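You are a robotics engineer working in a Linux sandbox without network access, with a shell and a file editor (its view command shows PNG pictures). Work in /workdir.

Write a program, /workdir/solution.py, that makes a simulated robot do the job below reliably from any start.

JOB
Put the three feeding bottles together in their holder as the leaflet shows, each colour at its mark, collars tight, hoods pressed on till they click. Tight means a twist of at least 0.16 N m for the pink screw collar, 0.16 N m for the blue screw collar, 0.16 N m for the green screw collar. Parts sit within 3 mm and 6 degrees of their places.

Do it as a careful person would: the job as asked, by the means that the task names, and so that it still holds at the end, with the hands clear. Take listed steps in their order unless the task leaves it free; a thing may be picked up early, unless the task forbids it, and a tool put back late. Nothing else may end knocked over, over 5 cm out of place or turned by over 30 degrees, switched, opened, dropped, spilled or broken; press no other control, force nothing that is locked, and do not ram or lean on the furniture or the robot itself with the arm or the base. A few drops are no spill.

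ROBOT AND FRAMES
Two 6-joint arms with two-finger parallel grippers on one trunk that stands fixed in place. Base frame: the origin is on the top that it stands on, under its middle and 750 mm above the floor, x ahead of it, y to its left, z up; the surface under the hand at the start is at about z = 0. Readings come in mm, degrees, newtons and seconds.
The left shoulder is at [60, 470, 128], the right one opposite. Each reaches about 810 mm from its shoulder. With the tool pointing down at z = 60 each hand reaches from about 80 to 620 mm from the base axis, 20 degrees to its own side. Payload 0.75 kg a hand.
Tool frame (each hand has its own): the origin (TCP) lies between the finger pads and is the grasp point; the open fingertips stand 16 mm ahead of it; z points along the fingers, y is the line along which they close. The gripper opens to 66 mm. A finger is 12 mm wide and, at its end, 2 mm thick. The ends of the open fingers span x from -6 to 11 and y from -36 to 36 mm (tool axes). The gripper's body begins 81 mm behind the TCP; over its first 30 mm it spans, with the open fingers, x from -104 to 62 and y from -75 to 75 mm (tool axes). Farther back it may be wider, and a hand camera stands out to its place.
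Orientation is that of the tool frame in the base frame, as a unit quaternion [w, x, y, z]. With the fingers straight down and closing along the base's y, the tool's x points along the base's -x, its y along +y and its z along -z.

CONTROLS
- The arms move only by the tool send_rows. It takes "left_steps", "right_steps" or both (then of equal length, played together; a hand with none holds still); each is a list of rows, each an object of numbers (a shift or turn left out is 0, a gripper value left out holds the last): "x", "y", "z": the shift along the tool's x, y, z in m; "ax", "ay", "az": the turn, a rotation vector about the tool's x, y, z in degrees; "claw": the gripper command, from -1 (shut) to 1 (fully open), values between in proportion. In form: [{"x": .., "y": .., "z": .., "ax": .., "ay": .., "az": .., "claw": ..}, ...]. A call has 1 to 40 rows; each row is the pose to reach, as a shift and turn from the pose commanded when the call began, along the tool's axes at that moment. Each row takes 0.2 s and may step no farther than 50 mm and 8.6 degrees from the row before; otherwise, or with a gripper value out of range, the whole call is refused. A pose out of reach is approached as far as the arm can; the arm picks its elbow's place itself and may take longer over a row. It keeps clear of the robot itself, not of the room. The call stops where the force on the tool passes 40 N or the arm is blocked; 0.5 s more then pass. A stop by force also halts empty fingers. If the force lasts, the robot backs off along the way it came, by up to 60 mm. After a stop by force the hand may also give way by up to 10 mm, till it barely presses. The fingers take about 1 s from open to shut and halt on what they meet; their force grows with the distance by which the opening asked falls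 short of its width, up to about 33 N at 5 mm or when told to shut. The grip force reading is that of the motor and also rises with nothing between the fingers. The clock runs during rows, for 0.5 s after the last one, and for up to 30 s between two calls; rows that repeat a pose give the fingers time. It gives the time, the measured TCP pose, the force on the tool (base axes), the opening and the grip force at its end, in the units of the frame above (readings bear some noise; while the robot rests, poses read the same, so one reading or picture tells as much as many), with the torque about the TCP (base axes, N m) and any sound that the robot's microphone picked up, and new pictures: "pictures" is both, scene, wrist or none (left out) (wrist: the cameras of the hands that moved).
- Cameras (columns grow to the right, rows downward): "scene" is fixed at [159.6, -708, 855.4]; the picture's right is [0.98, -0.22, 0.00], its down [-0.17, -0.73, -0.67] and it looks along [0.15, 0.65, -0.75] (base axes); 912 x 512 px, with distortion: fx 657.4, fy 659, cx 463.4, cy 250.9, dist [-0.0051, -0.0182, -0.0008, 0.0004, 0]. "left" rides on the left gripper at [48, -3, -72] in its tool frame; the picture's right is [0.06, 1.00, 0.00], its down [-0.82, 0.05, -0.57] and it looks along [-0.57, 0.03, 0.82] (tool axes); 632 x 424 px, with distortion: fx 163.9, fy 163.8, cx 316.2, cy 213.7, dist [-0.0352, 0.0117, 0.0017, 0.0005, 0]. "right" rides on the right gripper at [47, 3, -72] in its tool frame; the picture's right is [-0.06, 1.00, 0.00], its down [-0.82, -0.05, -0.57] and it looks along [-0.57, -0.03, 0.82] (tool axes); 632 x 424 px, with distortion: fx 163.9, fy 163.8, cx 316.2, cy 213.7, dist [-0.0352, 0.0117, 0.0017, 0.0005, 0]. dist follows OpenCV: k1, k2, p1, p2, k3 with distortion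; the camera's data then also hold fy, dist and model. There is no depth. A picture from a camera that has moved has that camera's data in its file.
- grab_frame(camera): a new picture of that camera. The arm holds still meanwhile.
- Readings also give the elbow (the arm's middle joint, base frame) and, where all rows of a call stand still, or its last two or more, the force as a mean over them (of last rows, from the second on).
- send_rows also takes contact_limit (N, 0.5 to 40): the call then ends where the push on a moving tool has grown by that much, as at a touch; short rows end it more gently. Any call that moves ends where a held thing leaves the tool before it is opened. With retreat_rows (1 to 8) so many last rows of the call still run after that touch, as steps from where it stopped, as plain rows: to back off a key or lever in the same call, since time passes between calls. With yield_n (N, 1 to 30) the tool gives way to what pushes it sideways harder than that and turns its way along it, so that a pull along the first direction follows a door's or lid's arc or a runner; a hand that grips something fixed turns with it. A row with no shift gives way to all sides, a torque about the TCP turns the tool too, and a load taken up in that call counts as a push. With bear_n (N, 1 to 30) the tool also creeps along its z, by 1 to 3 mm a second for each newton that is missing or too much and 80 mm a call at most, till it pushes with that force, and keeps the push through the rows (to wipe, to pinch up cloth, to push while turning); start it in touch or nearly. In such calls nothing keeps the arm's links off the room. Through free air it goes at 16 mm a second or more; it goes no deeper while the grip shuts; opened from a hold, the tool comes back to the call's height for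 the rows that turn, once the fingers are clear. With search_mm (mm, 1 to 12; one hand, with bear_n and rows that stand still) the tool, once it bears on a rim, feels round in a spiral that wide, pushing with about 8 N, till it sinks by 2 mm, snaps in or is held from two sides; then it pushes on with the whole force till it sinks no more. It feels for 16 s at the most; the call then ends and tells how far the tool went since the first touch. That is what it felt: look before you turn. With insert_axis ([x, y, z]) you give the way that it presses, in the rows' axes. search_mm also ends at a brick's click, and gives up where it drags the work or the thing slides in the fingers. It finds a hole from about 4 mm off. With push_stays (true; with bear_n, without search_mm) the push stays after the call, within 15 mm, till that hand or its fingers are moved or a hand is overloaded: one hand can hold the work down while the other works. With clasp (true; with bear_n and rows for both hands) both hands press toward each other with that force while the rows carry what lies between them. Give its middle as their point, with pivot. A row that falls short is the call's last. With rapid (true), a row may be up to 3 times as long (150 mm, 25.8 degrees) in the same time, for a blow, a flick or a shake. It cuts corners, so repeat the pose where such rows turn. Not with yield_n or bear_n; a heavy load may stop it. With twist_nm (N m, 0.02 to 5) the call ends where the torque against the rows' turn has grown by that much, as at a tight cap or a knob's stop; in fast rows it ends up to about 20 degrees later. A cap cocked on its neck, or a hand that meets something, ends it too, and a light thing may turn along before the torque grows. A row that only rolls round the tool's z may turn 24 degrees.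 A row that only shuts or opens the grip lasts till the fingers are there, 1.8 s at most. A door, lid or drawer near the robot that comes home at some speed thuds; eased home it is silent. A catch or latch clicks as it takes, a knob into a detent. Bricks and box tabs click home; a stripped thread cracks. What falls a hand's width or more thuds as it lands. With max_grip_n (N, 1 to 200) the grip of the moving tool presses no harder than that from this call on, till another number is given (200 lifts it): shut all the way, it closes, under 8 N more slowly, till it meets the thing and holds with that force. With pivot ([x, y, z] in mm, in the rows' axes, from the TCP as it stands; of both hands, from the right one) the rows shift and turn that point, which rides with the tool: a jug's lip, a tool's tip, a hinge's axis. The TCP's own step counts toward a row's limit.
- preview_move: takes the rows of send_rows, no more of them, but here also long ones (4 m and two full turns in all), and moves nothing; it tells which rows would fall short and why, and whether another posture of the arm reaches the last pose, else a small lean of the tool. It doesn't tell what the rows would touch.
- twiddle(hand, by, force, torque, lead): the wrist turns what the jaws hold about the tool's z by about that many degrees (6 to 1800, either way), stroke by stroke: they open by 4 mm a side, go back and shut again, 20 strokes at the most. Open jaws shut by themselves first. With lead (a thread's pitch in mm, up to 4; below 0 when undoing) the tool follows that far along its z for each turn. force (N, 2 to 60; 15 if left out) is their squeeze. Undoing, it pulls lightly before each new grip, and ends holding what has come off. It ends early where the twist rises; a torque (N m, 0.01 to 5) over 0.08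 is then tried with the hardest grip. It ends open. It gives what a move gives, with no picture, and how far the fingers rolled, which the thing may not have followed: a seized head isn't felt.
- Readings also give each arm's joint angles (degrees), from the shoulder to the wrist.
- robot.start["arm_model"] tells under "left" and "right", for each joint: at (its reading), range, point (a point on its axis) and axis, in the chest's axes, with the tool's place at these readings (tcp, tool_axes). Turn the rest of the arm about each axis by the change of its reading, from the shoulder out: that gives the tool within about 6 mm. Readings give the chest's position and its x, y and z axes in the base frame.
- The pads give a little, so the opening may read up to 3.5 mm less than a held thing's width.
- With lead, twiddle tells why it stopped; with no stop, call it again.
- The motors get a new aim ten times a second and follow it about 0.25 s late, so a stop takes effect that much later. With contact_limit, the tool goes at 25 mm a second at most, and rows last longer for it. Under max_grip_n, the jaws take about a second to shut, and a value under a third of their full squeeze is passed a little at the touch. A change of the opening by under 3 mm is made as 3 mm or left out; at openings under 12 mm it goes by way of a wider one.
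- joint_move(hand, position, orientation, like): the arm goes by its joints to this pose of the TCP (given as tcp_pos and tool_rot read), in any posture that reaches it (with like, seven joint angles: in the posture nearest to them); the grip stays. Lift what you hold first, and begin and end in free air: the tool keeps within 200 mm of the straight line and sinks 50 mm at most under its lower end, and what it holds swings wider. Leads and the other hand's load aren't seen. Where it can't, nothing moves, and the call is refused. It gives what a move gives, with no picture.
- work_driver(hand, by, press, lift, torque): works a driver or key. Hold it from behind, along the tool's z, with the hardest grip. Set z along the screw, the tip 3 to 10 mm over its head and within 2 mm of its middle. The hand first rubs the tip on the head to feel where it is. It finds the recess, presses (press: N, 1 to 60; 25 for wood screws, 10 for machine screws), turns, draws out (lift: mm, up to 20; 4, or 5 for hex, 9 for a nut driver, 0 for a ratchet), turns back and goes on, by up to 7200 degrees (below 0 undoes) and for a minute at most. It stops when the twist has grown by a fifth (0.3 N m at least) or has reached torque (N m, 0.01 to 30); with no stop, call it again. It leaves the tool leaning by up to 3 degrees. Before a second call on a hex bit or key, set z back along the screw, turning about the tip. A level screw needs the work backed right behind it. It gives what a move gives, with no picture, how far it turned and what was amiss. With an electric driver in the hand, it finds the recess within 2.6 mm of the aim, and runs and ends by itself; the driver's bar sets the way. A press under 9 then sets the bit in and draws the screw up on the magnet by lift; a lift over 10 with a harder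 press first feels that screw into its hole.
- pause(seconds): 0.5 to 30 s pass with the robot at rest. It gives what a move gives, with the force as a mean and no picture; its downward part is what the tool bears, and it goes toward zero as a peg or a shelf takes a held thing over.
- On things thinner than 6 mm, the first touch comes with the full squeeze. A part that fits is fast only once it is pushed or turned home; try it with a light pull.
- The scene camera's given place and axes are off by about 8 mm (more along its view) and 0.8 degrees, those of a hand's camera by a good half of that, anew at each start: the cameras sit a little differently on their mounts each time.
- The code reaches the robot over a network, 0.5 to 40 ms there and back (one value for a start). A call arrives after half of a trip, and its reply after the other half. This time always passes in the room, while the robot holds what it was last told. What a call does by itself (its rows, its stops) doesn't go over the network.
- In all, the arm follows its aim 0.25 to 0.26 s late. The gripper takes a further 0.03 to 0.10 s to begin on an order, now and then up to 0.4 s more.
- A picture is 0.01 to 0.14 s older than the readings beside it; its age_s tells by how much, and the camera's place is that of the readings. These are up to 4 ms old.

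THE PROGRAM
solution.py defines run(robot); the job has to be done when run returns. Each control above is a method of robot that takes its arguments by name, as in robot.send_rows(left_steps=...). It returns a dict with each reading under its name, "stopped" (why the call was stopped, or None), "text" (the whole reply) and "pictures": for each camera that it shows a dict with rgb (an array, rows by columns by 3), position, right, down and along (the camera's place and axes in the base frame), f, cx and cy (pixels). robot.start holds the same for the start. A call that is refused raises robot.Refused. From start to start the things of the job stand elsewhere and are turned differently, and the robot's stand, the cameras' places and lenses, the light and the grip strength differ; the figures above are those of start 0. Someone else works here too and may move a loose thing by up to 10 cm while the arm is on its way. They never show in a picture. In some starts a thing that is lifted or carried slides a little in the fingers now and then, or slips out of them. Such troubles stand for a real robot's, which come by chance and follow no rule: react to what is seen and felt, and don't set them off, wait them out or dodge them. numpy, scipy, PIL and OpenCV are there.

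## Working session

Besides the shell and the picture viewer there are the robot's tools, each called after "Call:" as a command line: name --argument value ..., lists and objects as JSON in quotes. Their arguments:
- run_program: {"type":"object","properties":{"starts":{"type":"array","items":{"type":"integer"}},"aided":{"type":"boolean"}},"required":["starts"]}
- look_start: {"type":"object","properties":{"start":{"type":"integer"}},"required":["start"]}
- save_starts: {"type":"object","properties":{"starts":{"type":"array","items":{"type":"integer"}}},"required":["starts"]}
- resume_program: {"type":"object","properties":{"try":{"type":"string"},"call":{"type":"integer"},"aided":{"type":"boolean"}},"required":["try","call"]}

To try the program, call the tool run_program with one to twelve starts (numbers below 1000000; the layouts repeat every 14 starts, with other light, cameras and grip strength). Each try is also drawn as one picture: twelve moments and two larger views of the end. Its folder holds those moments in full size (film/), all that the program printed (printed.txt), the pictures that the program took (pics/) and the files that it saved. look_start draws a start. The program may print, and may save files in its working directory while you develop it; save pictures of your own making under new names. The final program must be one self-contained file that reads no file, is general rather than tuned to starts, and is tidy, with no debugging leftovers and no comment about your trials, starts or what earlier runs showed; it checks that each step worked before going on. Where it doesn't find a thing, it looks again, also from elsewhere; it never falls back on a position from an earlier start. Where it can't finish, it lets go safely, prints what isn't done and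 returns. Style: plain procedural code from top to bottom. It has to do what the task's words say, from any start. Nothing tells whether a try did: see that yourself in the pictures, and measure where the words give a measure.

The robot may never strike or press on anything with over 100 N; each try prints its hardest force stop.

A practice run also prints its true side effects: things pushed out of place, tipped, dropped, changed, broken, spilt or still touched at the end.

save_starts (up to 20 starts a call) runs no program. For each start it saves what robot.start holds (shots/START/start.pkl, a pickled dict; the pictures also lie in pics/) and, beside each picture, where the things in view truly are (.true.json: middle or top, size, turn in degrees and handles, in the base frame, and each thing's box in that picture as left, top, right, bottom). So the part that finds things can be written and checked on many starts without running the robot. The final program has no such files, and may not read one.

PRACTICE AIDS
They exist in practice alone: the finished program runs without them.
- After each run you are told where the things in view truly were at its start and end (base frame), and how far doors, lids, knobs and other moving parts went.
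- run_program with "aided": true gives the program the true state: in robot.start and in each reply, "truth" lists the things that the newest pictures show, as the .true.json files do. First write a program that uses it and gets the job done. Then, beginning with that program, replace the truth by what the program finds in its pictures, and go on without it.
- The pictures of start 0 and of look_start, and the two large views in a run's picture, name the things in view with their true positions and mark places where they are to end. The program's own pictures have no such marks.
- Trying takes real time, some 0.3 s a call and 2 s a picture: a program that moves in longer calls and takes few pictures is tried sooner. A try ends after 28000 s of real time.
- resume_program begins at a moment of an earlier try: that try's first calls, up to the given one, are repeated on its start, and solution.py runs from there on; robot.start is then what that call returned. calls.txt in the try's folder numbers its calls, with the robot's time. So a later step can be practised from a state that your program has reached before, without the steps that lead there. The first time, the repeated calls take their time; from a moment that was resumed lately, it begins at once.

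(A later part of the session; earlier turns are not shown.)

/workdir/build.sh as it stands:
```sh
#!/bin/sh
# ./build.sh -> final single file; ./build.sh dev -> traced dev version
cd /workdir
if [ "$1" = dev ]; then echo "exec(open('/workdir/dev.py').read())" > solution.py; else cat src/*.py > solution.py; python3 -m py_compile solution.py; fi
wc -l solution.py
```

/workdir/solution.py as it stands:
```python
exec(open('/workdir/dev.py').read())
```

View /workdir/view/a.png

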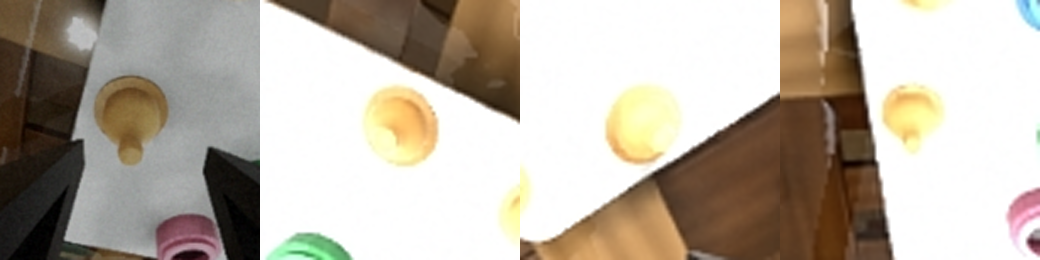

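```bash
cd /workdir && cat src/a_motion.py
```

```text
"""Put three feeding bottles together in their holder: bottles, vent tubes, teats, collars, hoods.

The hands' cameras first survey the table, which also calibrates the arms. The left hand then fits
part after part; the right hand lays within its reach what lies too far off. Each part is measured
before it is taken, in the hand, and in its place, and what has gone wrong is looked for and redone.
Lengths are in mm, angles in degrees and forces in N; a pose is a place and a rotation matrix.
"""
import functools
import itertools

import cv2
import numpy as np
from scipy.spatial.transform import Rotation

HANDS = ('left', 'right')
UP = np.array([0.0, 0.0, 1.0])
DOWN = np.diag([-1.0, 1.0, -1.0])
# The gripper's widest opening, and how far the fingertips stand ahead of the TCP (mm).
FULL_OPENING, FINGERTIP = 66.0, 16.0

# The arm at zero readings: the step to each joint (mm), then to the TCP.
LINKS = np.array([[0, 0, 0], [0, 0, 0], [59.55, 0, 300], [0, 0, 200], [0, 0, 100], [0, 0, 104.7], [0, 0, 95.1]], float)
# The joint readings that plans keep within, a few degrees short of the joints' ends.
JOINT_LOW = np.array([-168, -98, 12, -120, 8, -168.0])
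JOINT_HIGH = np.array([168, 65, 172, 120, 120, 168.0])
# A first guess at how far friction keeps each joint behind its aim (degrees).
FRICTION = np.array([0.15, 0.48, 0.4, 0.13, 0.21, 0.15])

# So many setbacks in a row end the job.
PATIENCE = 10

robot = None
reading = {}
arms = {}
scene = {}


# ---------------------------------------------------------------- geometry

def turn(vector):
    """Rotation matrix of a rotation vector given in degrees."""
    return cv2.Rodrigues(np.radians(np.asarray(vector, float)))[0]


def turn_vector(matrix):
    return Rotation.from_matrix(matrix).as_rotvec(degrees=True)


def unit(vector):
    return vector / np.maximum(np.linalg.norm(vector, axis=-1, keepdims=True), 1e-9)


def length(vector):
    return float(np.linalg.norm(vector))


def wrap(angle):
    return (angle + 180.0) % 360.0 - 180.0


def ramp(value, zero, one):
    return np.clip((value - zero) / (one - zero), 0.0, 1.0)


def swing(a, b):
    """The shortest rotation that takes direction a to direction b."""
    axis = np.cross(a, b)
    if length(axis) < 1e-9:
        return np.eye(3) if a @ b > 0 else turn(180 * unit(np.cross(a, [0.3, 0.9, 0.1])))
    return turn(unit(axis) * np.degrees(np.arctan2(length(axis), a @ b)))


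def angle_between(a, b):
    return float(np.degrees(np.arctan2(length(np.cross(a, b)), a @ b)))


def downward(yaw):
    """Tool straight down, its camera looking along the given heading."""
    return turn([0, 0, yaw]) @ DOWN


def yaw_of(rot):
    return float(np.degrees(np.arctan2(-rot[0, 1], rot[1, 1])))


# ---------------------------------------------------------------- kinematics

def chain(hand, q):
    """TCP position and rotation, and each joint's point and axis."""
    arm = arms[hand]
    place, rot, points, axes = arm['shoulder'], np.eye(3), [], []
    for k, axis in enumerate(arm['axes']):
        place = place + rot @ LINKS[k]
        points.append(place)
        axes.append(rot @ axis)
        rot = rot @ turn(axis * q[k])
    return place + rot @ LINKS[6], rot, np.array(points), np.array(axes)


def solve_joints(hand, place, rot):
    """Joint angles (elbow up, wrist bent down) for a TCP pose; None if out of reach."""
    arm = arms[hand]
    side = arm['axes'][0][2]
    wrist = place - rot[:, 2] * (LINKS[5, 2] + LINKS[6, 2]) - arm['shoulder']
    upper, fore = length(LINKS[2]), LINKS[3, 2] + LINKS[4, 2]
    bend = (wrist @ wrist - upper ** 2 - fore ** 2) / (2 * upper * fore)
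    if abs(bend) > 0.9995:
        return None
    bend = np.arccos(bend)
    kink = np.arctan2(LINKS[2, 0], LINKS[2, 2])
    lean = np.arctan2(np.hypot(wrist[0], wrist[1]), wrist[2]) - np.arctan2(fore * np.sin(bend), upper + fore * np.cos(bend))
    pan, shoulder, elbow = np.degrees([np.arctan2(wrist[1], wrist[0]), lean - kink, bend + kink])
    local = (turn([0, 0, pan]) @ turn([0, shoulder + elbow, 0])).T @ rot
    twist, pitch, roll = np.degrees([np.arctan2(local[1, 2], local[0, 2]), np.arccos(np.clip(local[2, 2], -1, 1)),
                                     np.arctan2(local[2, 1], -local[2, 0])])
    return np.array([side * pan, shoulder, elbow, side * twist, pitch, side * roll])


def joints_for(hand, place, rot, slack=0.0):
    """The readings at which the calibrated TCP has this pose; None if it can't."""
    q = solve_joints(hand, np.asarray(place, float), rot)
    if q is None:
        return None
    q = q - arms[hand]['offsets']
    return q if np.all((q > JOINT_LOW - slack) & (q < JOINT_HIGH + slack)) else None


def read_pose(hand, state):
    w, x, y, z = state[hand + '_tool_rot']
    return np.array(state[hand + '_tcp_pos'], float), Rotation.from_quat([x, y, z, w]).as_matrix()


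def read_joints(hand, state):
    """Joint readings, refined by the TCP reading, which has finer steps."""
    q = np.delete(np.array(state[hand + '_joint angles'], float), 2)
    fine = solve_joints(hand, *read_pose(hand, state))
    return fine if fine is not None and np.abs(fine - q).max() < 0.3 else q


def tool_pose(hand):
    """Where the tool truly is, by the calibration."""
    return chain(hand, read_joints(hand, reading) + arms[hand]['offsets'])[:2]


# ---------------------------------------------------------------- motion

def lead(arm, q):
    """How far the joints' aim has to be ahead of them, against sag and friction."""
    stretch = ramp(q[1], -15.0, 35.0)
    sag = np.array([0, 0.15 + 0.75 * stretch, -0.6, 0, 1.2, 0])
    return arm['rubbing'] * arm['friction'] * [1, 1 + 0.4 * stretch, 1, 1, 1, 1] - sag


def note_lag(arm, turned, short, reversal):
    """Learn from how far the joints turned and fell short: their friction, and how hard each now leans on it."""
    if np.abs(turned[:5]).max() < 4:
        arm['friction'] = np.clip(arm['friction'] + 0.035 * np.clip(short, -0.5, 0.5) * reversal, 0.5 * FRICTION, 2 * FRICTION)
    arm['rubbing'] = np.clip(arm['rubbing'] + short / arm['friction'] * ramp(np.abs(turned), 2.0, 0.0), -1, 1)


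def row_between(start, end):
    shift = start[1].T @ (end[0] - start[0]) / 1000
    return dict(zip(('x', 'y', 'z', 'ax', 'ay', 'az'), map(float, np.r_[shift, turn_vector(start[1].T @ end[1])])))


def send(hand, rows, **options):
    """Send rows, counting the clicks that are heard and noting a part that gets lost. Tells why they were stopped, if so."""
    reading.update(robot.send_rows(**{hand + '_steps': rows}, **options))
    scene['clicks'] += any(line.startswith('heard') and ('snap' in line or 'click' in line) for line in reading['text'].splitlines())
    held, stopped = arms[hand]['held'], reading['stopped'] or ''
    if held and (reading[hand + '_grip_width'] < 0.6 * held['width'] or 'left the tool' in stopped):
        note_loss(hand)
        raise Trouble('the %s has slipped out of the %s hand' % (held['kind'], hand))
    return stopped


def path_to(start, end, step, spin=6.0):
    shift, rotation = end[0] - start[0], turn_vector(end[1] @ start[1].T)
    count = int(max(1, np.ceil(length(shift) / step), np.ceil(length(rotation) / spin)))
    return [(start[0] + shift * k / count, turn(rotation * k / count) @ start[1]) for k in range(1, count + 1)]


def claw_for(opening):
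    return float(np.clip(2 * opening / FULL_OPENING - 1, -1, 1))


def follow(hand, poses, opening=None, **options):
    """Run the tool through these poses, one row each. Tells whether a touch that was felt for ended it."""
    arm = arms[hand]
    targets = [joints_for(hand, *pose, slack=10) for pose in poses]
    if any(q is None for q in targets):
        raise Trouble('the %s hand cannot reach %s' % (hand, np.round(poses[-1][0])))
    while targets:
        start = last = read_joints(hand, reading)
        origin = aim = chain(hand, start + lead(arm, start))[:2]
        rubbed, rows = arm['rubbing'], []
        while targets and len(rows) < 32:
            q, earlier = targets.pop(0), aim
            arm['rubbing'] = np.clip(arm['rubbing'] + (q - last) / 0.08, -1, 1)
            last, aim = q, chain(hand, q + lead(arm, q))[:2]
            rows += [row_between(origin, pose) for pose in path_to(earlier, aim, 48.0, 8.3)]
        rows = rows + [dict(rows[-1])] * 2
        if opening is not None:
            rows[0]['claw'] = claw_for(opening)
        stopped = send(hand, rows, **options)
        if not stopped:
            now = read_joints(hand, reading)
            note_lag(arm, now - start, last - now, (arm['rubbing'] - rubbed) * (not options))
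        if stopped and not (options and 'as was asked' in stopped):
            raise Trouble('the %s hand was %s' % (hand, stopped))
        if stopped:
            return True
    return False


def move(hand, place, rot, step=35.0, **options):
    return follow(hand, path_to(tool_pose(hand), (np.asarray(place, float), rot), step), **options)


def swing_path(hand, start, end):
    """The straight way between two poses, turning the way round that the wrist allows."""
    first, last = (solve_joints(hand, *pose) for pose in (start, end))
    if first is None or joints_for(hand, *end) is None:
        raise Trouble('the %s hand cannot reach %s' % (hand, np.round(end[0])))
    count = int(max(1, np.ceil(length(end[0] - start[0]) / 40), np.ceil(np.abs(last - first).max() / 7.5)))
    poses = []
    for share in np.arange(1, count + 1) / count:
        between = chain(hand, first + share * (last - first))
        straight = start[0] + share * (end[0] - start[0])
        poses.append(between[:2] if joints_for(hand, straight, between[1]) is None else (straight, between[1]))
    return poses


def swing_to(hand, place, rot, **options):
    follow(hand, swing_path(hand, tool_pose(hand), (place, rot)), **options)


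def settle(hand, place, rot, within=0.8, tries=4):
    """Correct the tool's pose until it is within so many mm and degrees of the aim."""
    earlier = np.inf
    for _ in range(tries):
        now = tool_pose(hand)
        error = length((now[0] - place) * [1, 1, 0.6])
        if error < within and length(turn_vector(now[1] @ rot.T)) < within:
            return
        if error > max(4, 0.7 * earlier) and length(reading[hand + '_force']) > 16:
            raise Trouble('the %s hand is held up on its way' % hand)
        earlier = error
        move(hand, place, rot)


def ease_to(hand, place, rot):
    """Go slowly to a pose, or until a touch. Tells whether the way was free."""
    for _ in range(2):
        if not move(hand, place, rot, 5, contact_limit=9) or length(tool_pose(hand)[0] - place) < 4:
            return length(tool_pose(hand)[0] - place) < 12
    return False


def grip(hand, opening, force=200):
    send(hand, [{'claw': claw_for(opening)}], max_grip_n=force)
    return reading[hand + '_grip_width']


class Trouble(Exception):
    pass


def set_up(the_robot):
    global robot
    robot = the_robot
    scene.update(holder=None, loose=[], stacks={colour: [] for colour in COLOURS}, holes=[], mats=None, area=None,
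                 missed_at=np.array([280.0, 0.0, 0.0]), not_found=[], mishaps=[], patience=PATIENCE, clicks=0)
    reading.clear()
    reading.update(robot.start)
    for hand in HANDS:
        model = robot.start['arm_model'][hand]
        side = np.sign(model['axis'][0][2])
        axes = np.array([[0, 0, side], [0, 1, 0], [0, 1, 0], [0, 0, side], [0, 1, 0], [0, 0, side]], float)
        arms[hand] = {'shoulder': np.array(robot.start['chest position']) + model['point'][1], 'axes': axes,
                      'offsets': np.zeros(6), 'friction': FRICTION, 'rubbing': np.zeros(6), 'whites': [], 'held': None}
        mount = compose(invert(read_pose(hand, robot.start)), camera_reading(robot.start['pictures'][hand]))
        arms[hand].update(read_mount=mount, mount=mount, mount_error=np.zeros(6), fingers=None)
```

```bash
cd /workdir && ./build.sh && cp solution.py sol_038.py && cp -r src src_038 && awk 'length>150' solution.py | wc -l && grep -n "open(\|truth\|import" solution.py
```

```text
1933 solution.py
0
8:import functools
9:import itertools
11:import cv2
12:import numpy as np
13:from scipy.spatial.transform import Rotation
```

Call:
run_program --starts '[500,501,502,503,504,505,506,507,508,509,510,511]'

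```text
start 500: the program ran to its end; ended at 1282 s after 797 calls; force stops 0; side effects: none; picture: runs/038_start500/film.png
truly, at the start (base frame, mm): bottle holder middle [273.0, 172.0, 17.0], turned 90.0 degrees; pink feeding bottle middle [354.0, 461.0, 64.0], turned -84.0 degrees; air vent tube middle [253.0, 558.0, 45.0], turned 55.0 degrees; rubber teat middle [237.0, -38.0, 28.0], turned 101.0 degrees; blue feeding bottle middle [361.0, 387.0, 64.0], turned -84.0 degrees; air vent tube middle [195.0, 448.0, 45.0], turned -30.0 degrees; rubber teat middle [237.0, -128.0, 28.0], turned -165.0 degrees; green feeding bottle middle [346.0, 536.0, 64.0], turned -84.0 degrees; air vent tube middle [268.0, 409.0, 45.0], turned 64.0 degrees; rubber teat middle [179.0, -213.0, 24.0], turned 109.0 degrees; pink screw collar middle [303.0, -200.0, 21.0], turned -53.0 degrees; pink teat hood middle [405.0, -95.0, 29.0], turned -90.0 degrees; blue screw collar middle [335.0, -2.0, 21.0], turned 62.0 degrees; blue teat hood middle [405.0, -170.0, 29.0], turned -90.0 degrees; green screw collar middle [315.0, -95.0, 21.0], turned -90.0 degrees; green teat hood middle [405.0, -20.0, 29.0], turned -90.0 degrees
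truly, at the end (base frame, mm): bottle holder middle [273.0, 171.0, 17.0], turned 90.0 degrees; pink feeding bottle middle [267.0, 89.0, 67.0], turned 116.0 degrees; blue feeding bottle middle [267.0, 171.0, 67.0], turned 180.0 degrees; green feeding bottle middle [267.0, 253.0, 67.0], turned 169.0 degrees; pink screw collar middle [267.0, 89.0, 124.0], turned 99.0 degrees; pink teat hood middle [267.0, 89.0, 152.0], turned -100.0 degrees; blue screw collar middle [267.0, 171.0, 124.0], turned -169.0 degrees; blue teat hood middle [267.0, 171.0, 152.0], turned -96.0 degrees; green screw collar middle [267.0, 253.0, 124.0], turned 43.0 degrees; green teat hood middle [267.0, 253.0, 151.0], turned -110.0 degrees; teat drying board middle [320.0, -95.0, 4.0], turned -90.0 degrees; lantern base middle [437.0, 166.0, 20.0], turned -88.0 degrees; bottle drying board middle [294.0, 456.0, 23.0], turned -84.0 degrees; rice bowl middle [480.0, -340.0, 32.0], turned -90.0 degrees; chayote middle [280.0, -500.0, 34.0], turned -130.0 degrees; white basket middle [310.0, -480.0, 28.0], turned -90.0 degrees
the teat is not where it was

start 501: the program ran to its end; ended at 1834 s after 1007 calls; force stops 0; side effects: none; picture: runs/038_start501/film.png
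truly, at the start (base frame, mm): bottle holder middle [239.0, 192.0, 17.0], turned -90.0 degrees; pink feeding bottle middle [338.0, 448.0, 64.0], turned -77.0 degrees; air vent tube middle [207.0, 464.0, 19.0], turned 166.0 degrees; rubber teat middle [232.0, -17.0, 28.0], turned 14.0 degrees; blue feeding bottle middle [370.0, 370.0, 64.0], turned -90.0 degrees; air vent tube middle [248.0, 488.0, 45.0], turned -151.0 degrees; rubber teat middle [187.0, -106.0, 28.0], turned -85.0 degrees; green feeding bottle middle [370.0, 520.0, 64.0], turned -90.0 degrees; air vent tube middle [156.0, 350.0, 13.0], turned 59.0 degrees; rubber teat middle [224.0, -169.0, 28.0], turned 167.0 degrees; pink screw collar middle [306.0, -191.0, 21.0], turned 82.0 degrees; pink teat hood middle [383.0, -125.0, 29.0], turned -94.0 degrees; blue screw collar middle [298.0, -44.0, 21.0], turned -94.0 degrees; blue teat hood middle [378.0, -200.0, 29.0], turned -94.0 degrees; green screw collar middle [293.0, -119.0, 21.0], turned -94.0 degrees; green teat hood middle [388.0, -50.0, 29.0], turned -94.0 degrees
truly, at the end (base frame, mm): bottle holder middle [239.0, 191.0, 17.0], turned -90.0 degrees; pink feeding bottle middle [246.0, 273.0, 67.0], turned 152.0 degrees; blue feeding bottle middle [245.0, 191.0, 67.0], turned -157.0 degrees; green feeding bottle middle [245.0, 109.0, 67.0], turned -154.0 degrees; pink screw collar middle [246.0, 273.0, 124.0], turned -125.0 degrees; pink teat hood middle [246.0, 273.0, 152.0], turned -118.0 degrees; blue screw collar middle [245.0, 191.0, 124.0], turned 89.0 degrees; blue teat hood middle [245.0, 191.0, 152.0], turned -109.0 degrees; green screw collar middle [245.0, 109.0, 124.0], turned 95.0 degrees; green teat hood middle [245.0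, 109.0, 152.0], turned -65.0 degrees; teat drying board middle [299.0, -119.0, 4.0], turned -94.0 degrees; bottle drying board middle [310.0, 445.0, 23.0], turned -90.0 degrees; lantern base middle [433.0, 159.0, 20.0], turned -94.0 degrees; chayote middle [280.0, -500.0, 34.0], turned -130.0 degrees; rice bowl middle [480.0, -340.0, 32.0], turned -90.0 degrees; white basket middle [310.0, -480.0, 28.0], turned -90.0 degrees
not to be found: tube
the tube has slipped out of the left hand
things have moved round the tube
the fingers have missed the teat

start 502: the program ran to its end; ended at 1190 s after 727 calls; force stops 0; side effects: none; picture: runs/038_start502/film.png
truly, at the start (base frame, mm): bottle holder middle [270.0, 175.0, 17.0], turned -90.0 degrees; pink feeding bottle middle [354.0, 451.0, 64.0], turned -92.0 degrees; air vent tube middle [242.0, 549.0, 45.0], turned 24.0 degrees; rubber teat middle [209.0, 10.0, 28.0], turned 119.0 degrees; blue feeding bottle middle [351.0, 376.0, 64.0], turned -92.0 degrees; air vent tube middle [252.0, 473.0, 45.0], turned 5.0 degrees; rubber teat middle [240.0, -67.0, 28.0], turned 39.0 degrees; green feeding bottle middle [368.0, 555.0, 64.0], turned -24.0 degrees; air vent tube middle [191.0, 356.0, 45.0], turned 107.0 degrees; rubber teat middle [254.0, -202.0, 28.0], turned -13.0 degrees; pink screw collar middle [315.0, -170.0, 21.0], turned -90.0 degrees; pink teat hood middle [405.0, -95.0, 29.0], turned -90.0 degrees; blue screw collar middle [315.0, -20.0, 21.0], turned -90.0 degrees; blue teat hood middle [405.0, -170.0, 29.0], turned -90.0 degrees; green screw collar middle [315.0, -95.0, 21.0], turned -90.0 degrees; green teat hood middle [405.0, -20.0, 29.0], turned -90.0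 degrees
truly, at the end (base frame, mm): bottle holder middle [270.0, 175.0, 17.0], turned -90.0 degrees; pink feeding bottle middle [277.0, 256.0, 67.0], turned -171.0 degrees; blue feeding bottle middle [277.0, 174.0, 67.0], turned 150.0 degrees; air vent tube middle [277.0, 256.0, 100.0], turned -70.0 degrees; green feeding bottle middle [276.0, 92.0, 67.0], turned -115.0 degrees; pink screw collar middle [277.0, 256.0, 124.0], turned 115.0 degrees; pink teat hood middle [277.0, 256.0, 151.0], turned -99.0 degrees; blue screw collar middle [277.0, 174.0, 124.0], turned 39.0 degrees; blue teat hood middle [277.0, 174.0, 152.0], turned -97.0 degrees; green screw collar middle [276.0, 92.0, 124.0], turned 38.0 degrees; green teat hood middle [276.0, 92.0, 152.0], turned -33.0 degrees; lantern base middle [436.0, 192.0, 20.0], turned -89.0 degrees; teat drying board middle [321.0, -95.0, 4.0], turned -90.0 degrees; bottle drying board middle [294.0, 453.0, 23.0], turned -92.0 degrees; rice bowl middle [480.0, -340.0, 32.0], turned -90.0 degrees; chayote middle [280.0, -500.0, 34.0], turned -130.0 degrees

start 503: the program ran to its end; ended at 1244 s after 790 calls; force stops 0; side effects: none; picture: runs/038_start503/film.png
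truly, at the start (base frame, mm): bottle holder middle [276.0, 178.0, 17.0], turned -90.0 degrees; pink feeding bottle middle [370.0, 445.0, 64.0], turned -90.0 degrees; air vent tube middle [289.0, 343.0, 45.0], turned 17.0 degrees; rubber teat middle [232.0, -20.0, 28.0], turned -90.0 degrees; blue feeding bottle middle [370.0, 370.0, 64.0], turned -90.0 degrees; air vent tube middle [227.0, 342.0, 45.0], turned 102.0 degrees; rubber teat middle [240.0, -111.0, 28.0], turned 106.0 degrees; green feeding bottle middle [331.0, 549.0, 64.0], turned -66.0 degrees; air vent tube middle [192.0, 435.0, 45.0], turned 103.0 degrees; rubber teat middle [215.0, -218.0, 25.0], turned 81.0 degrees; pink screw collar middle [298.0, -182.0, 21.0], turned 0.0 degrees; pink teat hood middle [405.0, -95.0, 29.0], turned -90.0 degrees; blue screw collar middle [315.0, -20.0, 21.0], turned -90.0 degrees; blue teat hood middle [405.0, -170.0, 29.0], turned -90.0 degrees; green screw collar middle [315.0, -95.0, 21.0], turned -90.0 degrees; green teat hood middle [405.0, -20.0, 29.0], turned -90.0 degrees
truly, at the end (base frame, mm): bottle holder middle [276.0, 178.0, 17.0], turned -90.0 degrees; pink feeding bottle middle [283.0, 259.0, 67.0], turned 171.0 degrees; blue feeding bottle middle [282.0, 177.0, 67.0], turned -128.0 degrees; green feeding bottle middle [283.0, 96.0, 67.0], turned -84.0 degrees; pink screw collar middle [283.0, 259.0, 124.0], turned 172.0 degrees; pink teat hood middle [283.0, 259.0, 152.0], turned -93.0 degrees; blue screw collar middle [282.0, 177.0, 124.0], turned 76.0 degrees; blue teat hood middle [282.0, 177.0, 152.0], turned -45.0 degrees; green screw collar middle [283.0, 96.0, 124.0], turned 28.0 degrees; green teat hood middle [283.0, 96.0,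 152.0], turned -105.0 degrees; lantern base middle [437.0, 190.0, 20.0], turned -91.0 degrees; teat drying board middle [320.0, -94.0, 4.0], turned -90.0 degrees; bottle drying board middle [310.0, 445.0, 23.0], turned -90.0 degrees; chayote middle [280.0, -500.0, 34.0], turned -130.0 degrees; rice bowl middle [480.0, -340.0, 32.0], turned -90.0 degrees; white basket middle [310.0, -480.0, 28.0], turned -90.0 degrees

start 504: the program ran to its end; ended at 1337 s after 825 calls; force stops 0; side effects: none; picture: runs/038_start504/film.png
truly, at the start (base frame, mm): bottle holder middle [240.0, 117.0, 17.0], turned 71.0 degrees; pink feeding bottle middle [354.0, 406.0, 64.0], turned -89.0 degrees; air vent tube middle [296.0, 353.0, 45.0], turned 175.0 degrees; rubber teat middle [188.0, -80.0, 28.0], turned -19.0 degrees; blue feeding bottle middle [355.0, 331.0, 64.0], turned -89.0 degrees; air vent tube middle [217.0, 499.0, 45.0], turned -38.0 degrees; rubber teat middle [215.0, -147.0, 28.0], turned -91.0 degrees; green feeding bottle middle [353.0, 481.0, 64.0], turned -89.0 degrees; air vent tube middle [226.0, 303.0, 45.0], turned 56.0 degrees; rubber teat middle [232.0, -211.0, 28.0], turned -179.0 degrees; pink screw collar middle [296.0, -224.0, 21.0], turned -91.0 degrees; pink teat hood middle [388.0, -152.0, 29.0], turned -91.0 degrees; blue screw collar middle [300.0, -74.0, 21.0], turned -91.0 degrees; blue teat hood middle [386.0, -227.0, 29.0], turned -91.0 degrees; green screw collar middle [315.0, -151.0, 21.0], turned -2.0 degrees; green teat hood middle [390.0, -77.0, 29.0], turned -91.0 degrees
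truly, at the end (base frame, mm): bottle holder middle [240.0, 117.0, 17.0], turned 71.0 degrees; pink feeding bottle middle [208.0, 41.0, 67.0], turned -179.0 degrees; air vent tube middle [208.0, 40.0, 100.0], turned 111.0 degrees; blue feeding bottle middle [234.0, 118.0, 67.0], turned -168.0 degrees; green feeding bottle middle [261.0, 196.0, 67.0], turned -144.0 degrees; pink screw collar middle [208.0, 41.0, 124.0], turned 134.0 degrees; pink teat hood middle [208.0, 41.0, 152.0], turned 99.0 degrees; blue screw collar middle [234.0, 118.0, 124.0], turned 75.0 degrees; blue teat hood middle [234.0, 118.0, 152.0], turned 116.0 degrees; green screw collar middle [261.0, 196.0, 124.0], turned -163.0 degrees; green teat hood middle [261.0, 196.0, 152.0], turned 126.0 degrees; teat drying board middle [302.0, -146.0, 4.0], turned -92.0 degrees; bottle drying board middle [294.0, 405.0, 23.0], turned -89.0 degrees; lantern base middle [439.0, 111.0, 20.0], turned -93.0 degrees; rice bowl middle [480.0, -390.0, 32.0], turned -90.0 degrees; white basket middle [310.0, -530.0, 28.0], turned -90.0 degrees
the pink collar does not sit in its place

start 505: the program ran to its end; ended at 1248 s after 754 calls; force stops 0; side effects: none; picture: runs/038_start505/film.png
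truly, at the start (base frame, mm): bottle holder middle [238.0, 179.0, 17.0], turned -81.0 degrees; pink feeding bottle middle [370.0, 445.0, 64.0], turned -90.0 degrees; air vent tube middle [249.0, 461.0, 45.0], turned 99.0 degrees; rubber teat middle [193.0, -53.0, 28.0], turned -78.0 degrees; blue feeding bottle middle [370.0, 370.0, 64.0], turned -90.0 degrees; air vent tube middle [193.0, 401.0, 45.0], turned -91.0 degrees; rubber teat middle [220.0, -108.0, 28.0], turned -87.0 degrees; green feeding bottle middle [403.0, 540.0, 64.0], turned -102.0 degrees; air vent tube middle [285.0, 354.0, 45.0], turned -21.0 degrees; rubber teat middle [222.0, -165.0, 28.0], turned 173.0 degrees; pink screw collar middle [307.0, -178.0, 21.0], turned -87.0 degrees; pink teat hood middle [392.0, -98.0, 29.0], turned -87.0 degrees; blue screw collar middle [298.0, -29.0, 21.0], turned -87.0 degrees; blue teat hood middle [397.0, -173.0, 29.0], turned -87.0 degrees; green screw collar middle [302.0, -103.0, 21.0], turned -87.0 degrees; green teat hood middle [388.0, -23.0, 29.0], turned -87.0 degrees
truly, at the end (base frame, mm): bottle holder middle [238.0, 179.0, 17.0], turned -81.0 degrees; pink feeding bottle middle [232.0, 261.0, 67.0], turned 155.0 degrees; blue feeding bottle middle [244.0, 180.0, 67.0], turned -175.0 degrees; green feeding bottle middle [257.0, 98.0, 67.0], turned -146.0 degrees; pink screw collar middle [232.0, 261.0, 124.0], turned 102.0 degrees; pink teat hood middle [232.0, 261.0, 152.0], turned -95.0 degrees; blue screw collar middle [244.0, 180.0, 124.0], turned 84.0 degrees; blue teat hood middle [244.0, 180.0, 152.0], turned -111.0 degrees; green screw collar middle [257.0, 98.0, 124.0], turned 54.0 degrees; green teat hood middle [257.0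, 98.0, 152.0], turned -121.0 degrees; lantern base middle [429.0, 197.0, 20.0], turned -94.0 degrees; teat drying board middle [307.0, -103.0, 4.0], turned -87.0 degrees; bottle drying board middle [310.0, 445.0, 23.0], turned -90.0 degrees; rice bowl middle [480.0, -340.0, 32.0], turned -90.0 degrees; chayote middle [280.0, -500.0, 34.0], turned -130.0 degrees; white basket middle [310.0, -480.0, 28.0], turned -90.0 degrees
the teat is not where it was

start 506: the program ran to its end; ended at 1353 s after 849 calls; force stops 0; side effects: none; picture: runs/038_start506/film.png
truly, at the start (base frame, mm): bottle holder middle [256.0, 164.0, 17.0], turned -85.0 degrees; pink feeding bottle middle [362.0, 451.0, 64.0], turned -91.0 degrees; air vent tube middle [265.0, 412.0, 45.0], turned -173.0 degrees; rubber teat middle [231.0, -7.0, 28.0], turned -20.0 degrees; blue feeding bottle middle [361.0, 377.0, 64.0], turned -91.0 degrees; air vent tube middle [189.0, 410.0, 45.0], turned 168.0 degrees; rubber teat middle [208.0, -85.0, 28.0], turned 44.0 degrees; green feeding bottle middle [364.0, 526.0, 64.0], turned -91.0 degrees; air vent tube middle [239.0, 309.0, 19.0], turned 100.0 degrees; rubber teat middle [206.0, -220.0, 25.0], turned -67.0 degrees; pink screw collar middle [315.0, -170.0, 21.0], turned -90.0 degrees; pink teat hood middle [405.0, -95.0, 29.0], turned -90.0 degrees; blue screw collar middle [315.0, -20.0, 21.0], turned -90.0 degrees; blue teat hood middle [405.0, -170.0, 29.0], turned -90.0 degrees; green screw collar middle [315.0, -95.0, 21.0], turned -90.0 degrees; green teat hood middle [405.0, -20.0, 29.0], turned -90.0 degrees
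truly, at the end (base frame, mm): bottle holder middle [256.0, 163.0, 17.0], turned -85.0 degrees; pink feeding bottle middle [255.0, 245.0, 67.0], turned -168.0 degrees; blue feeding bottle middle [262.0, 163.0, 67.0], turned 177.0 degrees; green feeding bottle middle [270.0, 82.0, 67.0], turned -180.0 degrees; pink screw collar middle [255.0, 245.0, 124.0], turned 55.0 degrees; pink teat hood middle [255.0, 245.0, 152.0], turned -96.0 degrees; blue screw collar middle [262.0, 163.0, 124.0], turned 67.0 degrees; blue teat hood middle [262.0, 163.0, 151.0], turned -108.0 degrees; green screw collar middle [270.0, 82.0, 124.0], turned 36.0 degrees; green teat hood middle [270.0, 82.0, 152.0], turned -102.0 degrees; lantern base middle [437.0, 191.0, 20.0], turned -91.0 degrees; bottle drying board middle [302.0, 453.0, 23.0], turned -91.0 degrees; teat drying board middle [320.0, -95.0, 4.0], turned -90.0 degrees; chayote middle [280.0, -500.0, 34.0], turned -130.0 degrees; white basket middle [310.0, -480.0, 28.0], turned -90.0 degrees; rice bowl middle [480.0, -340.0, 32.0], turned -90.0 degrees

start 507: the program ran to its end; ended at 1277 s after 797 calls; force stops 0; side effects: none; picture: runs/038_start507/film.png
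truly, at the start (base frame, mm): bottle holder middle [242.0, 186.0, 17.0], turned -81.0 degrees; pink feeding bottle middle [370.0, 445.0, 64.0], turned -90.0 degrees; air vent tube middle [309.0, 429.0, 45.0], turned 81.0 degrees; rubber teat middle [232.0, -20.0, 28.0], turned -90.0 degrees; blue feeding bottle middle [370.0, 370.0, 64.0], turned -90.0 degrees; air vent tube middle [307.0, 494.0, 45.0], turned 106.0 degrees; rubber teat middle [226.0, -78.0, 28.0], turned -79.0 degrees; green feeding bottle middle [370.0, 520.0, 64.0], turned -90.0 degrees; air vent tube middle [211.0, 493.0, 20.0], turned 89.0 degrees; rubber teat middle [214.0, -203.0, 28.0], turned 161.0 degrees; pink screw collar middle [303.0, -185.0, 21.0], turned 100.0 degrees; pink teat hood middle [405.0, -95.0, 29.0], turned -90.0 degrees; blue screw collar middle [315.0, -20.0, 21.0], turned -90.0 degrees; blue teat hood middle [405.0, -170.0, 29.0], turned -90.0 degrees; green screw collar middle [315.0, -95.0, 21.0], turned -90.0 degrees; green teat hood middle [405.0, -20.0, 29.0], turned -90.0 degrees
truly, at the end (base frame, mm): bottle holder middle [242.0, 186.0, 17.0], turned -81.0 degrees; pink feeding bottle middle [235.0, 267.0, 67.0], turned -147.0 degrees; blue feeding bottle middle [249.0, 187.0, 67.0], turned -174.0 degrees; green feeding bottle middle [262.0, 105.0, 67.0], turned -171.0 degrees; pink screw collar middle [235.0, 267.0, 124.0], turned -98.0 degrees; pink teat hood middle [235.0, 267.0, 152.0], turned -94.0 degrees; blue screw collar middle [249.0, 187.0, 124.0], turned 73.0 degrees; blue teat hood middle [249.0, 187.0, 152.0], turned -89.0 degrees; green screw collar middle [262.0, 105.0, 124.0], turned 63.0 degrees; green teat hood middle [262.0, 105.0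, 152.0], turned -113.0 degrees; bottle drying board middle [310.0, 445.0, 23.0], turned -90.0 degrees; teat drying board middle [321.0, -96.0, 4.0], turned -90.0 degrees; lantern base middle [431.0, 154.0, 20.0], turned -90.0 degrees; rice bowl middle [480.0, -340.0, 32.0], turned -90.0 degrees; chayote middle [280.0, -500.0, 34.0], turned -130.0 degrees; white basket middle [310.0, -480.0, 28.0], turned -90.0 degrees
the blue hood is not where it was

start 508: the program ran to its end; ended at 1984 s after 1011 calls; force stops 0; side effects: none; picture: runs/038_start508/film.png
truly, at the start (base frame, mm): bottle holder middle [227.0, 168.0, 17.0], turned -91.0 degrees; pink feeding bottle middle [370.0, 445.0, 64.0], turned -90.0 degrees; air vent tube middle [208.0, 533.0, 45.0], turned 31.0 degrees; rubber teat middle [253.0, -34.0, 28.0], turned -25.0 degrees; blue feeding bottle middle [370.0, 370.0, 64.0], turned -90.0 degrees; air vent tube middle [205.0, 405.0, 45.0], turned -135.0 degrees; rubber teat middle [182.0, -36.0, 26.0], turned 72.0 degrees; green feeding bottle middle [400.0, 547.0, 64.0], turned 11.0 degrees; air vent tube middle [279.0, 529.0, 45.0], turned 124.0 degrees; rubber teat middle [240.0, -120.0, 28.0], turned -173.0 degrees; pink screw collar middle [315.0, -170.0, 21.0], turned -90.0 degrees; pink teat hood middle [405.0, -95.0, 29.0], turned -90.0 degrees; blue screw collar middle [315.0, -20.0, 21.0], turned -90.0 degrees; blue teat hood middle [405.0, -170.0, 29.0], turned -90.0 degrees; green screw collar middle [315.0, -95.0, 21.0], turned -90.0 degrees; green teat hood middle [405.0, -20.0, 29.0], turned -90.0 degrees
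truly, at the end (base frame, mm): bottle holder middle [227.0, 167.0, 17.0], turned -91.0 degrees; pink feeding bottle middle [234.0, 249.0, 67.0], turned -153.0 degrees; blue feeding bottle middle [233.0, 167.0, 67.0], turned 173.0 degrees; green feeding bottle middle [232.0, 85.0, 67.0], turned -51.0 degrees; pink screw collar middle [234.0, 249.0, 124.0], turned 35.0 degrees; pink teat hood middle [234.0, 249.0, 152.0], turned -104.0 degrees; blue screw collar middle [233.0, 167.0, 124.0], turned 45.0 degrees; blue teat hood middle [233.0, 167.0, 152.0], turned -93.0 degrees; green screw collar middle [232.0, 85.0, 124.0], turned 45.0 degrees; green teat hood middle [232.0, 85.0, 152.0], turned -118.0 degrees; lantern base middle [429.0, 189.0, 20.0], turned -88.0 degrees; teat drying board middle [320.0, -95.0, 4.0], turned -90.0 degrees; bottle drying board middle [310.0, 445.0, 23.0], turned -90.0 degrees; rice bowl middle [480.0, -340.0, 32.0], turned -90.0 degrees; chayote middle [280.0, -501.0, 34.0], turned -131.0 degrees; white basket middle [310.0, -480.0, 28.0], turned -90.0 degrees
the teat is not where it was
not to be found: teat
the teat is not where it was
things have moved round the teat
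the way to the green hood is blocked

start 509: the program ran to its end; ended at 1199 s after 731 calls; force stops 0; side effects: none; picture: runs/038_start509/film.png
truly, at the start (base frame, mm): bottle holder middle [215.0, 156.0, 17.0], turned -39.0 degrees; pink feeding bottle middle [370.0, 445.0, 64.0], turned -90.0 degrees; air vent tube middle [203.0, 511.0, 45.0], turned -100.0 degrees; rubber teat middle [216.0, -23.0, 28.0], turned 151.0 degrees; blue feeding bottle middle [370.0, 370.0, 64.0], turned -90.0 degrees; air vent tube middle [250.0, 445.0, 45.0], turned -90.0 degrees; rubber teat middle [232.0, -95.0, 28.0], turned -90.0 degrees; green feeding bottle middle [370.0, 520.0, 64.0], turned -90.0 degrees; air vent tube middle [234.0, 374.0, 45.0], turned 30.0 degrees; rubber teat middle [224.0, -205.0, 28.0], turned -53.0 degrees; pink screw collar middle [315.0, -170.0, 21.0], turned -90.0 degrees; pink teat hood middle [405.0, -95.0, 29.0], turned -90.0 degrees; blue screw collar middle [302.0, -11.0, 21.0], turned 4.0 degrees; blue teat hood middle [405.0, -170.0, 29.0], turned -90.0 degrees; green screw collar middle [326.0, -89.0, 21.0], turned 179.0 degrees; green teat hood middle [405.0, -20.0, 29.0], turned -90.0 degrees
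truly, at the end (base frame, mm): bottle holder middle [215.0, 156.0, 17.0], turned -39.0 degrees; pink feeding bottle middle [156.0, 212.0, 67.0], turned 144.0 degrees; blue feeding bottle middle [220.0, 160.0, 67.0], turned 162.0 degrees; green feeding bottle middle [283.0, 108.0, 67.0], turned -77.0 degrees; pink screw collar middle [156.0, 212.0, 124.0], turned 88.0 degrees; pink teat hood middle [156.0, 212.0, 152.0], turned -105.0 degrees; blue screw collar middle [220.0, 160.0, 124.0], turned -130.0 degrees; blue teat hood middle [220.0, 160.0, 151.0], turned -86.0 degrees; green screw collar middle [283.0, 108.0, 124.0], turned -10.0 degrees; green teat hood middle [283.0, 108.0, 151.0], turned -100.0 degrees; lantern base middle [445.0, 175.0, 20.0], turned -90.0 degrees; bottle drying board middle [310.0, 445.0, 23.0], turned -90.0 degrees; teat drying board middle [320.0, -95.0, 4.0], turned -90.0 degrees; chayote middle [280.0, -500.0, 34.0], turned -130.0 degrees; rice bowl middle [480.0, -340.0, 32.0], turned -90.0 degrees; white basket middle [310.0, -480.0, 28.0], turned -90.0 degrees
the green collar is not where it was
the green collar does not sit in its place

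start 510: the program ran to its end; ended at 1275 s after 782 calls; force stops 0; side effects: none; picture: runs/038_start510/film.png
truly, at the start (base frame, mm): bottle holder middle [268.0, 167.0, 17.0], turned -91.0 degrees; pink feeding bottle middle [370.0, 445.0, 64.0], turned -90.0 degrees; air vent tube middle [213.0, 444.0, 45.0], turned -15.0 degrees; rubber teat middle [242.0, -13.0, 28.0], turned 48.0 degrees; blue feeding bottle middle [370.0, 370.0, 64.0], turned -90.0 degrees; air vent tube middle [279.0, 459.0, 45.0], turned -75.0 degrees; rubber teat middle [217.0, -105.0, 28.0], turned -98.0 degrees; green feeding bottle middle [372.0, 535.0, 64.0], turned 128.0 degrees; air vent tube middle [181.0, 539.0, 37.0], turned -58.0 degrees; rubber teat middle [188.0, -162.0, 28.0], turned -109.0 degrees; pink screw collar middle [289.0, -190.0, 21.0], turned -98.0 degrees; pink teat hood middle [388.0, -128.0, 29.0], turned -98.0 degrees; blue screw collar middle [309.0, -41.0, 21.0], turned -98.0 degrees; blue teat hood middle [378.0, -202.0, 29.0], turned -98.0 degrees; green screw collar middle [299.0, -116.0, 21.0], turned -98.0 degrees; green teat hood middle [398.0, -53.0, 29.0], turned -98.0 degrees
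truly, at the end (base frame, mm): bottle holder middle [268.0, 166.0, 17.0], turned -91.0 degrees; pink feeding bottle middle [275.0, 248.0, 67.0], turned -147.0 degrees; blue feeding bottle middle [274.0, 166.0, 67.0], turned 170.0 degrees; green feeding bottle middle [272.0, 84.0, 67.0], turned 77.0 degrees; pink screw collar middle [275.0, 248.0, 124.0], turned 55.0 degrees; pink teat hood middle [275.0, 248.0, 152.0], turned -92.0 degrees; blue screw collar middle [274.0, 166.0, 124.0], turned 37.0 degrees; blue teat hood middle [274.0, 166.0, 151.0], turned -89.0 degrees; green screw collar middle [272.0, 84.0, 124.0], turned 14.0 degrees; green teat hood middle [272.0, 84.0, 151.0], turned -59.0 degrees; teat drying board middle [304.0, -116.0, 4.0], turned -98.0 degrees; lantern base middle [426.0, 176.0, 20.0], turned -88.0 degrees; bottle drying board middle [310.0, 445.0, 23.0], turned -90.0 degrees; chayote middle [280.0, -500.0, 34.0], turned -130.0 degrees; white basket middle [310.0, -480.0, 28.0], turned -90.0 degrees; rice bowl middle [480.0, -340.0, 32.0], turned -90.0 degrees
the teat is not where it was

start 511: the program ran to its end; ended at 1264 s after 765 calls; force stops 0; side effects: none; picture: runs/038_start511/film.png
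truly, at the start (base frame, mm): bottle holder middle [212.0, 190.0, 17.0], turned 124.0 degrees; pink feeding bottle middle [370.0, 445.0, 64.0], turned -90.0 degrees; air vent tube middle [282.0, 540.0, 45.0], turned 119.0 degrees; rubber teat middle [208.0, -30.0, 28.0], turned -58.0 degrees; blue feeding bottle middle [370.0, 370.0, 64.0], turned -90.0 degrees; air vent tube middle [203.0, 453.0, 18.0], turned 64.0 degrees; rubber teat middle [202.0, -105.0, 28.0], turned -141.0 degrees; green feeding bottle middle [405.0, 516.0, 64.0], turned -94.0 degrees; air vent tube middle [228.0, 359.0, 45.0], turned 173.0 degrees; rubber teat middle [180.0, -195.0, 28.0], turned -152.0 degrees; pink screw collar middle [285.0, -192.0, 21.0], turned 92.0 degrees; pink teat hood middle [392.0, -124.0, 29.0], turned -88.0 degrees; blue screw collar middle [283.0, -28.0, 21.0], turned 80.0 degrees; blue teat hood middle [394.0, -199.0, 29.0], turned -88.0 degrees; green screw collar middle [302.0, -127.0, 21.0], turned -88.0 degrees; green teat hood middle [390.0, -49.0, 29.0], turned -88.0 degrees
truly, at the end (base frame, mm): bottle holder middle [212.0, 190.0, 17.0], turned 124.0 degrees; pink feeding bottle middle [254.0, 118.0, 67.0], turned 146.0 degrees; blue feeding bottle middle [208.0, 186.0, 67.0], turned -178.0 degrees; green feeding bottle middle [162.0, 255.0, 67.0], turned 50.0 degrees; pink screw collar middle [254.0, 118.0, 124.0], turned -71.0 degrees; pink teat hood middle [254.0, 118.0, 152.0], turned -57.0 degrees; blue screw collar middle [208.0, 186.0, 124.0], turned -110.0 degrees; blue teat hood middle [208.0, 186.0, 152.0], turned -62.0 degrees; green screw collar middle [162.0, 255.0, 124.0], turned 39.0 degrees; green teat hood middle [162.0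, 255.0, 152.0], turned -90.0 degrees; teat drying board middle [307.0, -126.0, 4.0], turned -88.0 degrees; lantern base middle [436.0, 171.0, 20.0], turned -93.0 degrees; bottle drying board middle [316.0, 442.0, 23.0], turned -89.0 degrees; chayote middle [280.0, -500.0, 34.0], turned -130.0 degrees; rice bowl middle [480.0, -340.0, 32.0], turned -90.0 degrees; white basket middle [310.0, -480.0, 28.0], turned -90.0 degrees
the fingers have missed the green collar
the green collar is not where it was
```

```bash
cd /workdir && cmp solution.py sol_038.py && echo same; ls runs/038_start501; grep -n "twist\|torque" runs/038_start501/calls.txt | cut -c1-260 | head -20; sed -n 1,5p runs/038_start501/calls.txt | cut -c1-300
```

```text
same
calls.txt
film
film.png
pics
printed.txt
solution.py
1 2.2 s send_rows
2 3.8 s send_rows
3 3.8 s grab_frame
4 8.2 s send_rows
5 8.3 s grab_frame
```

View /workdir/runs/038_start508/film.png

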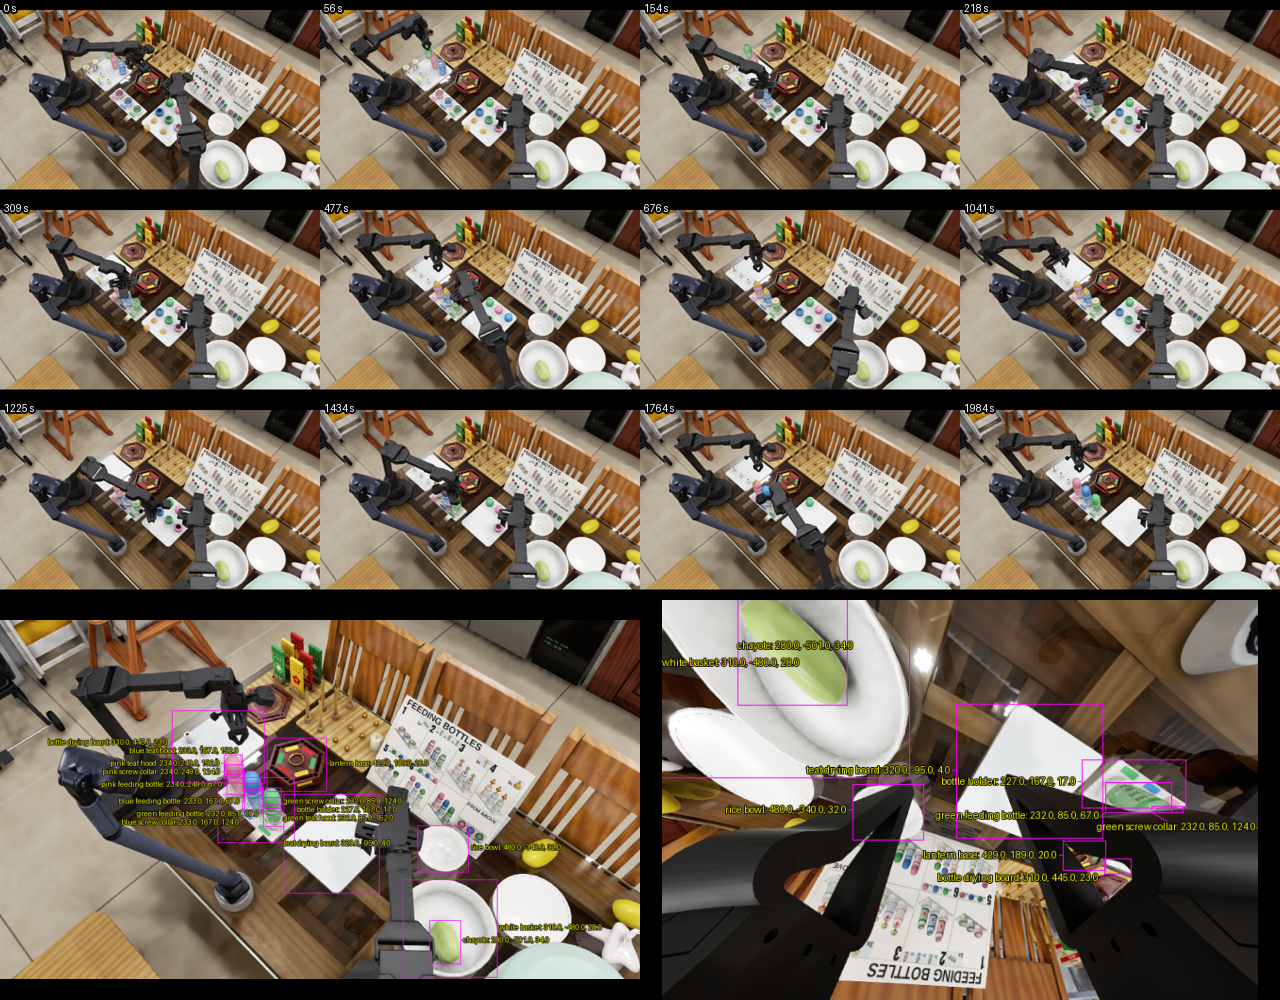

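```bash
cd /workdir && ./build.sh dev
```

```text
1 solution.py
```

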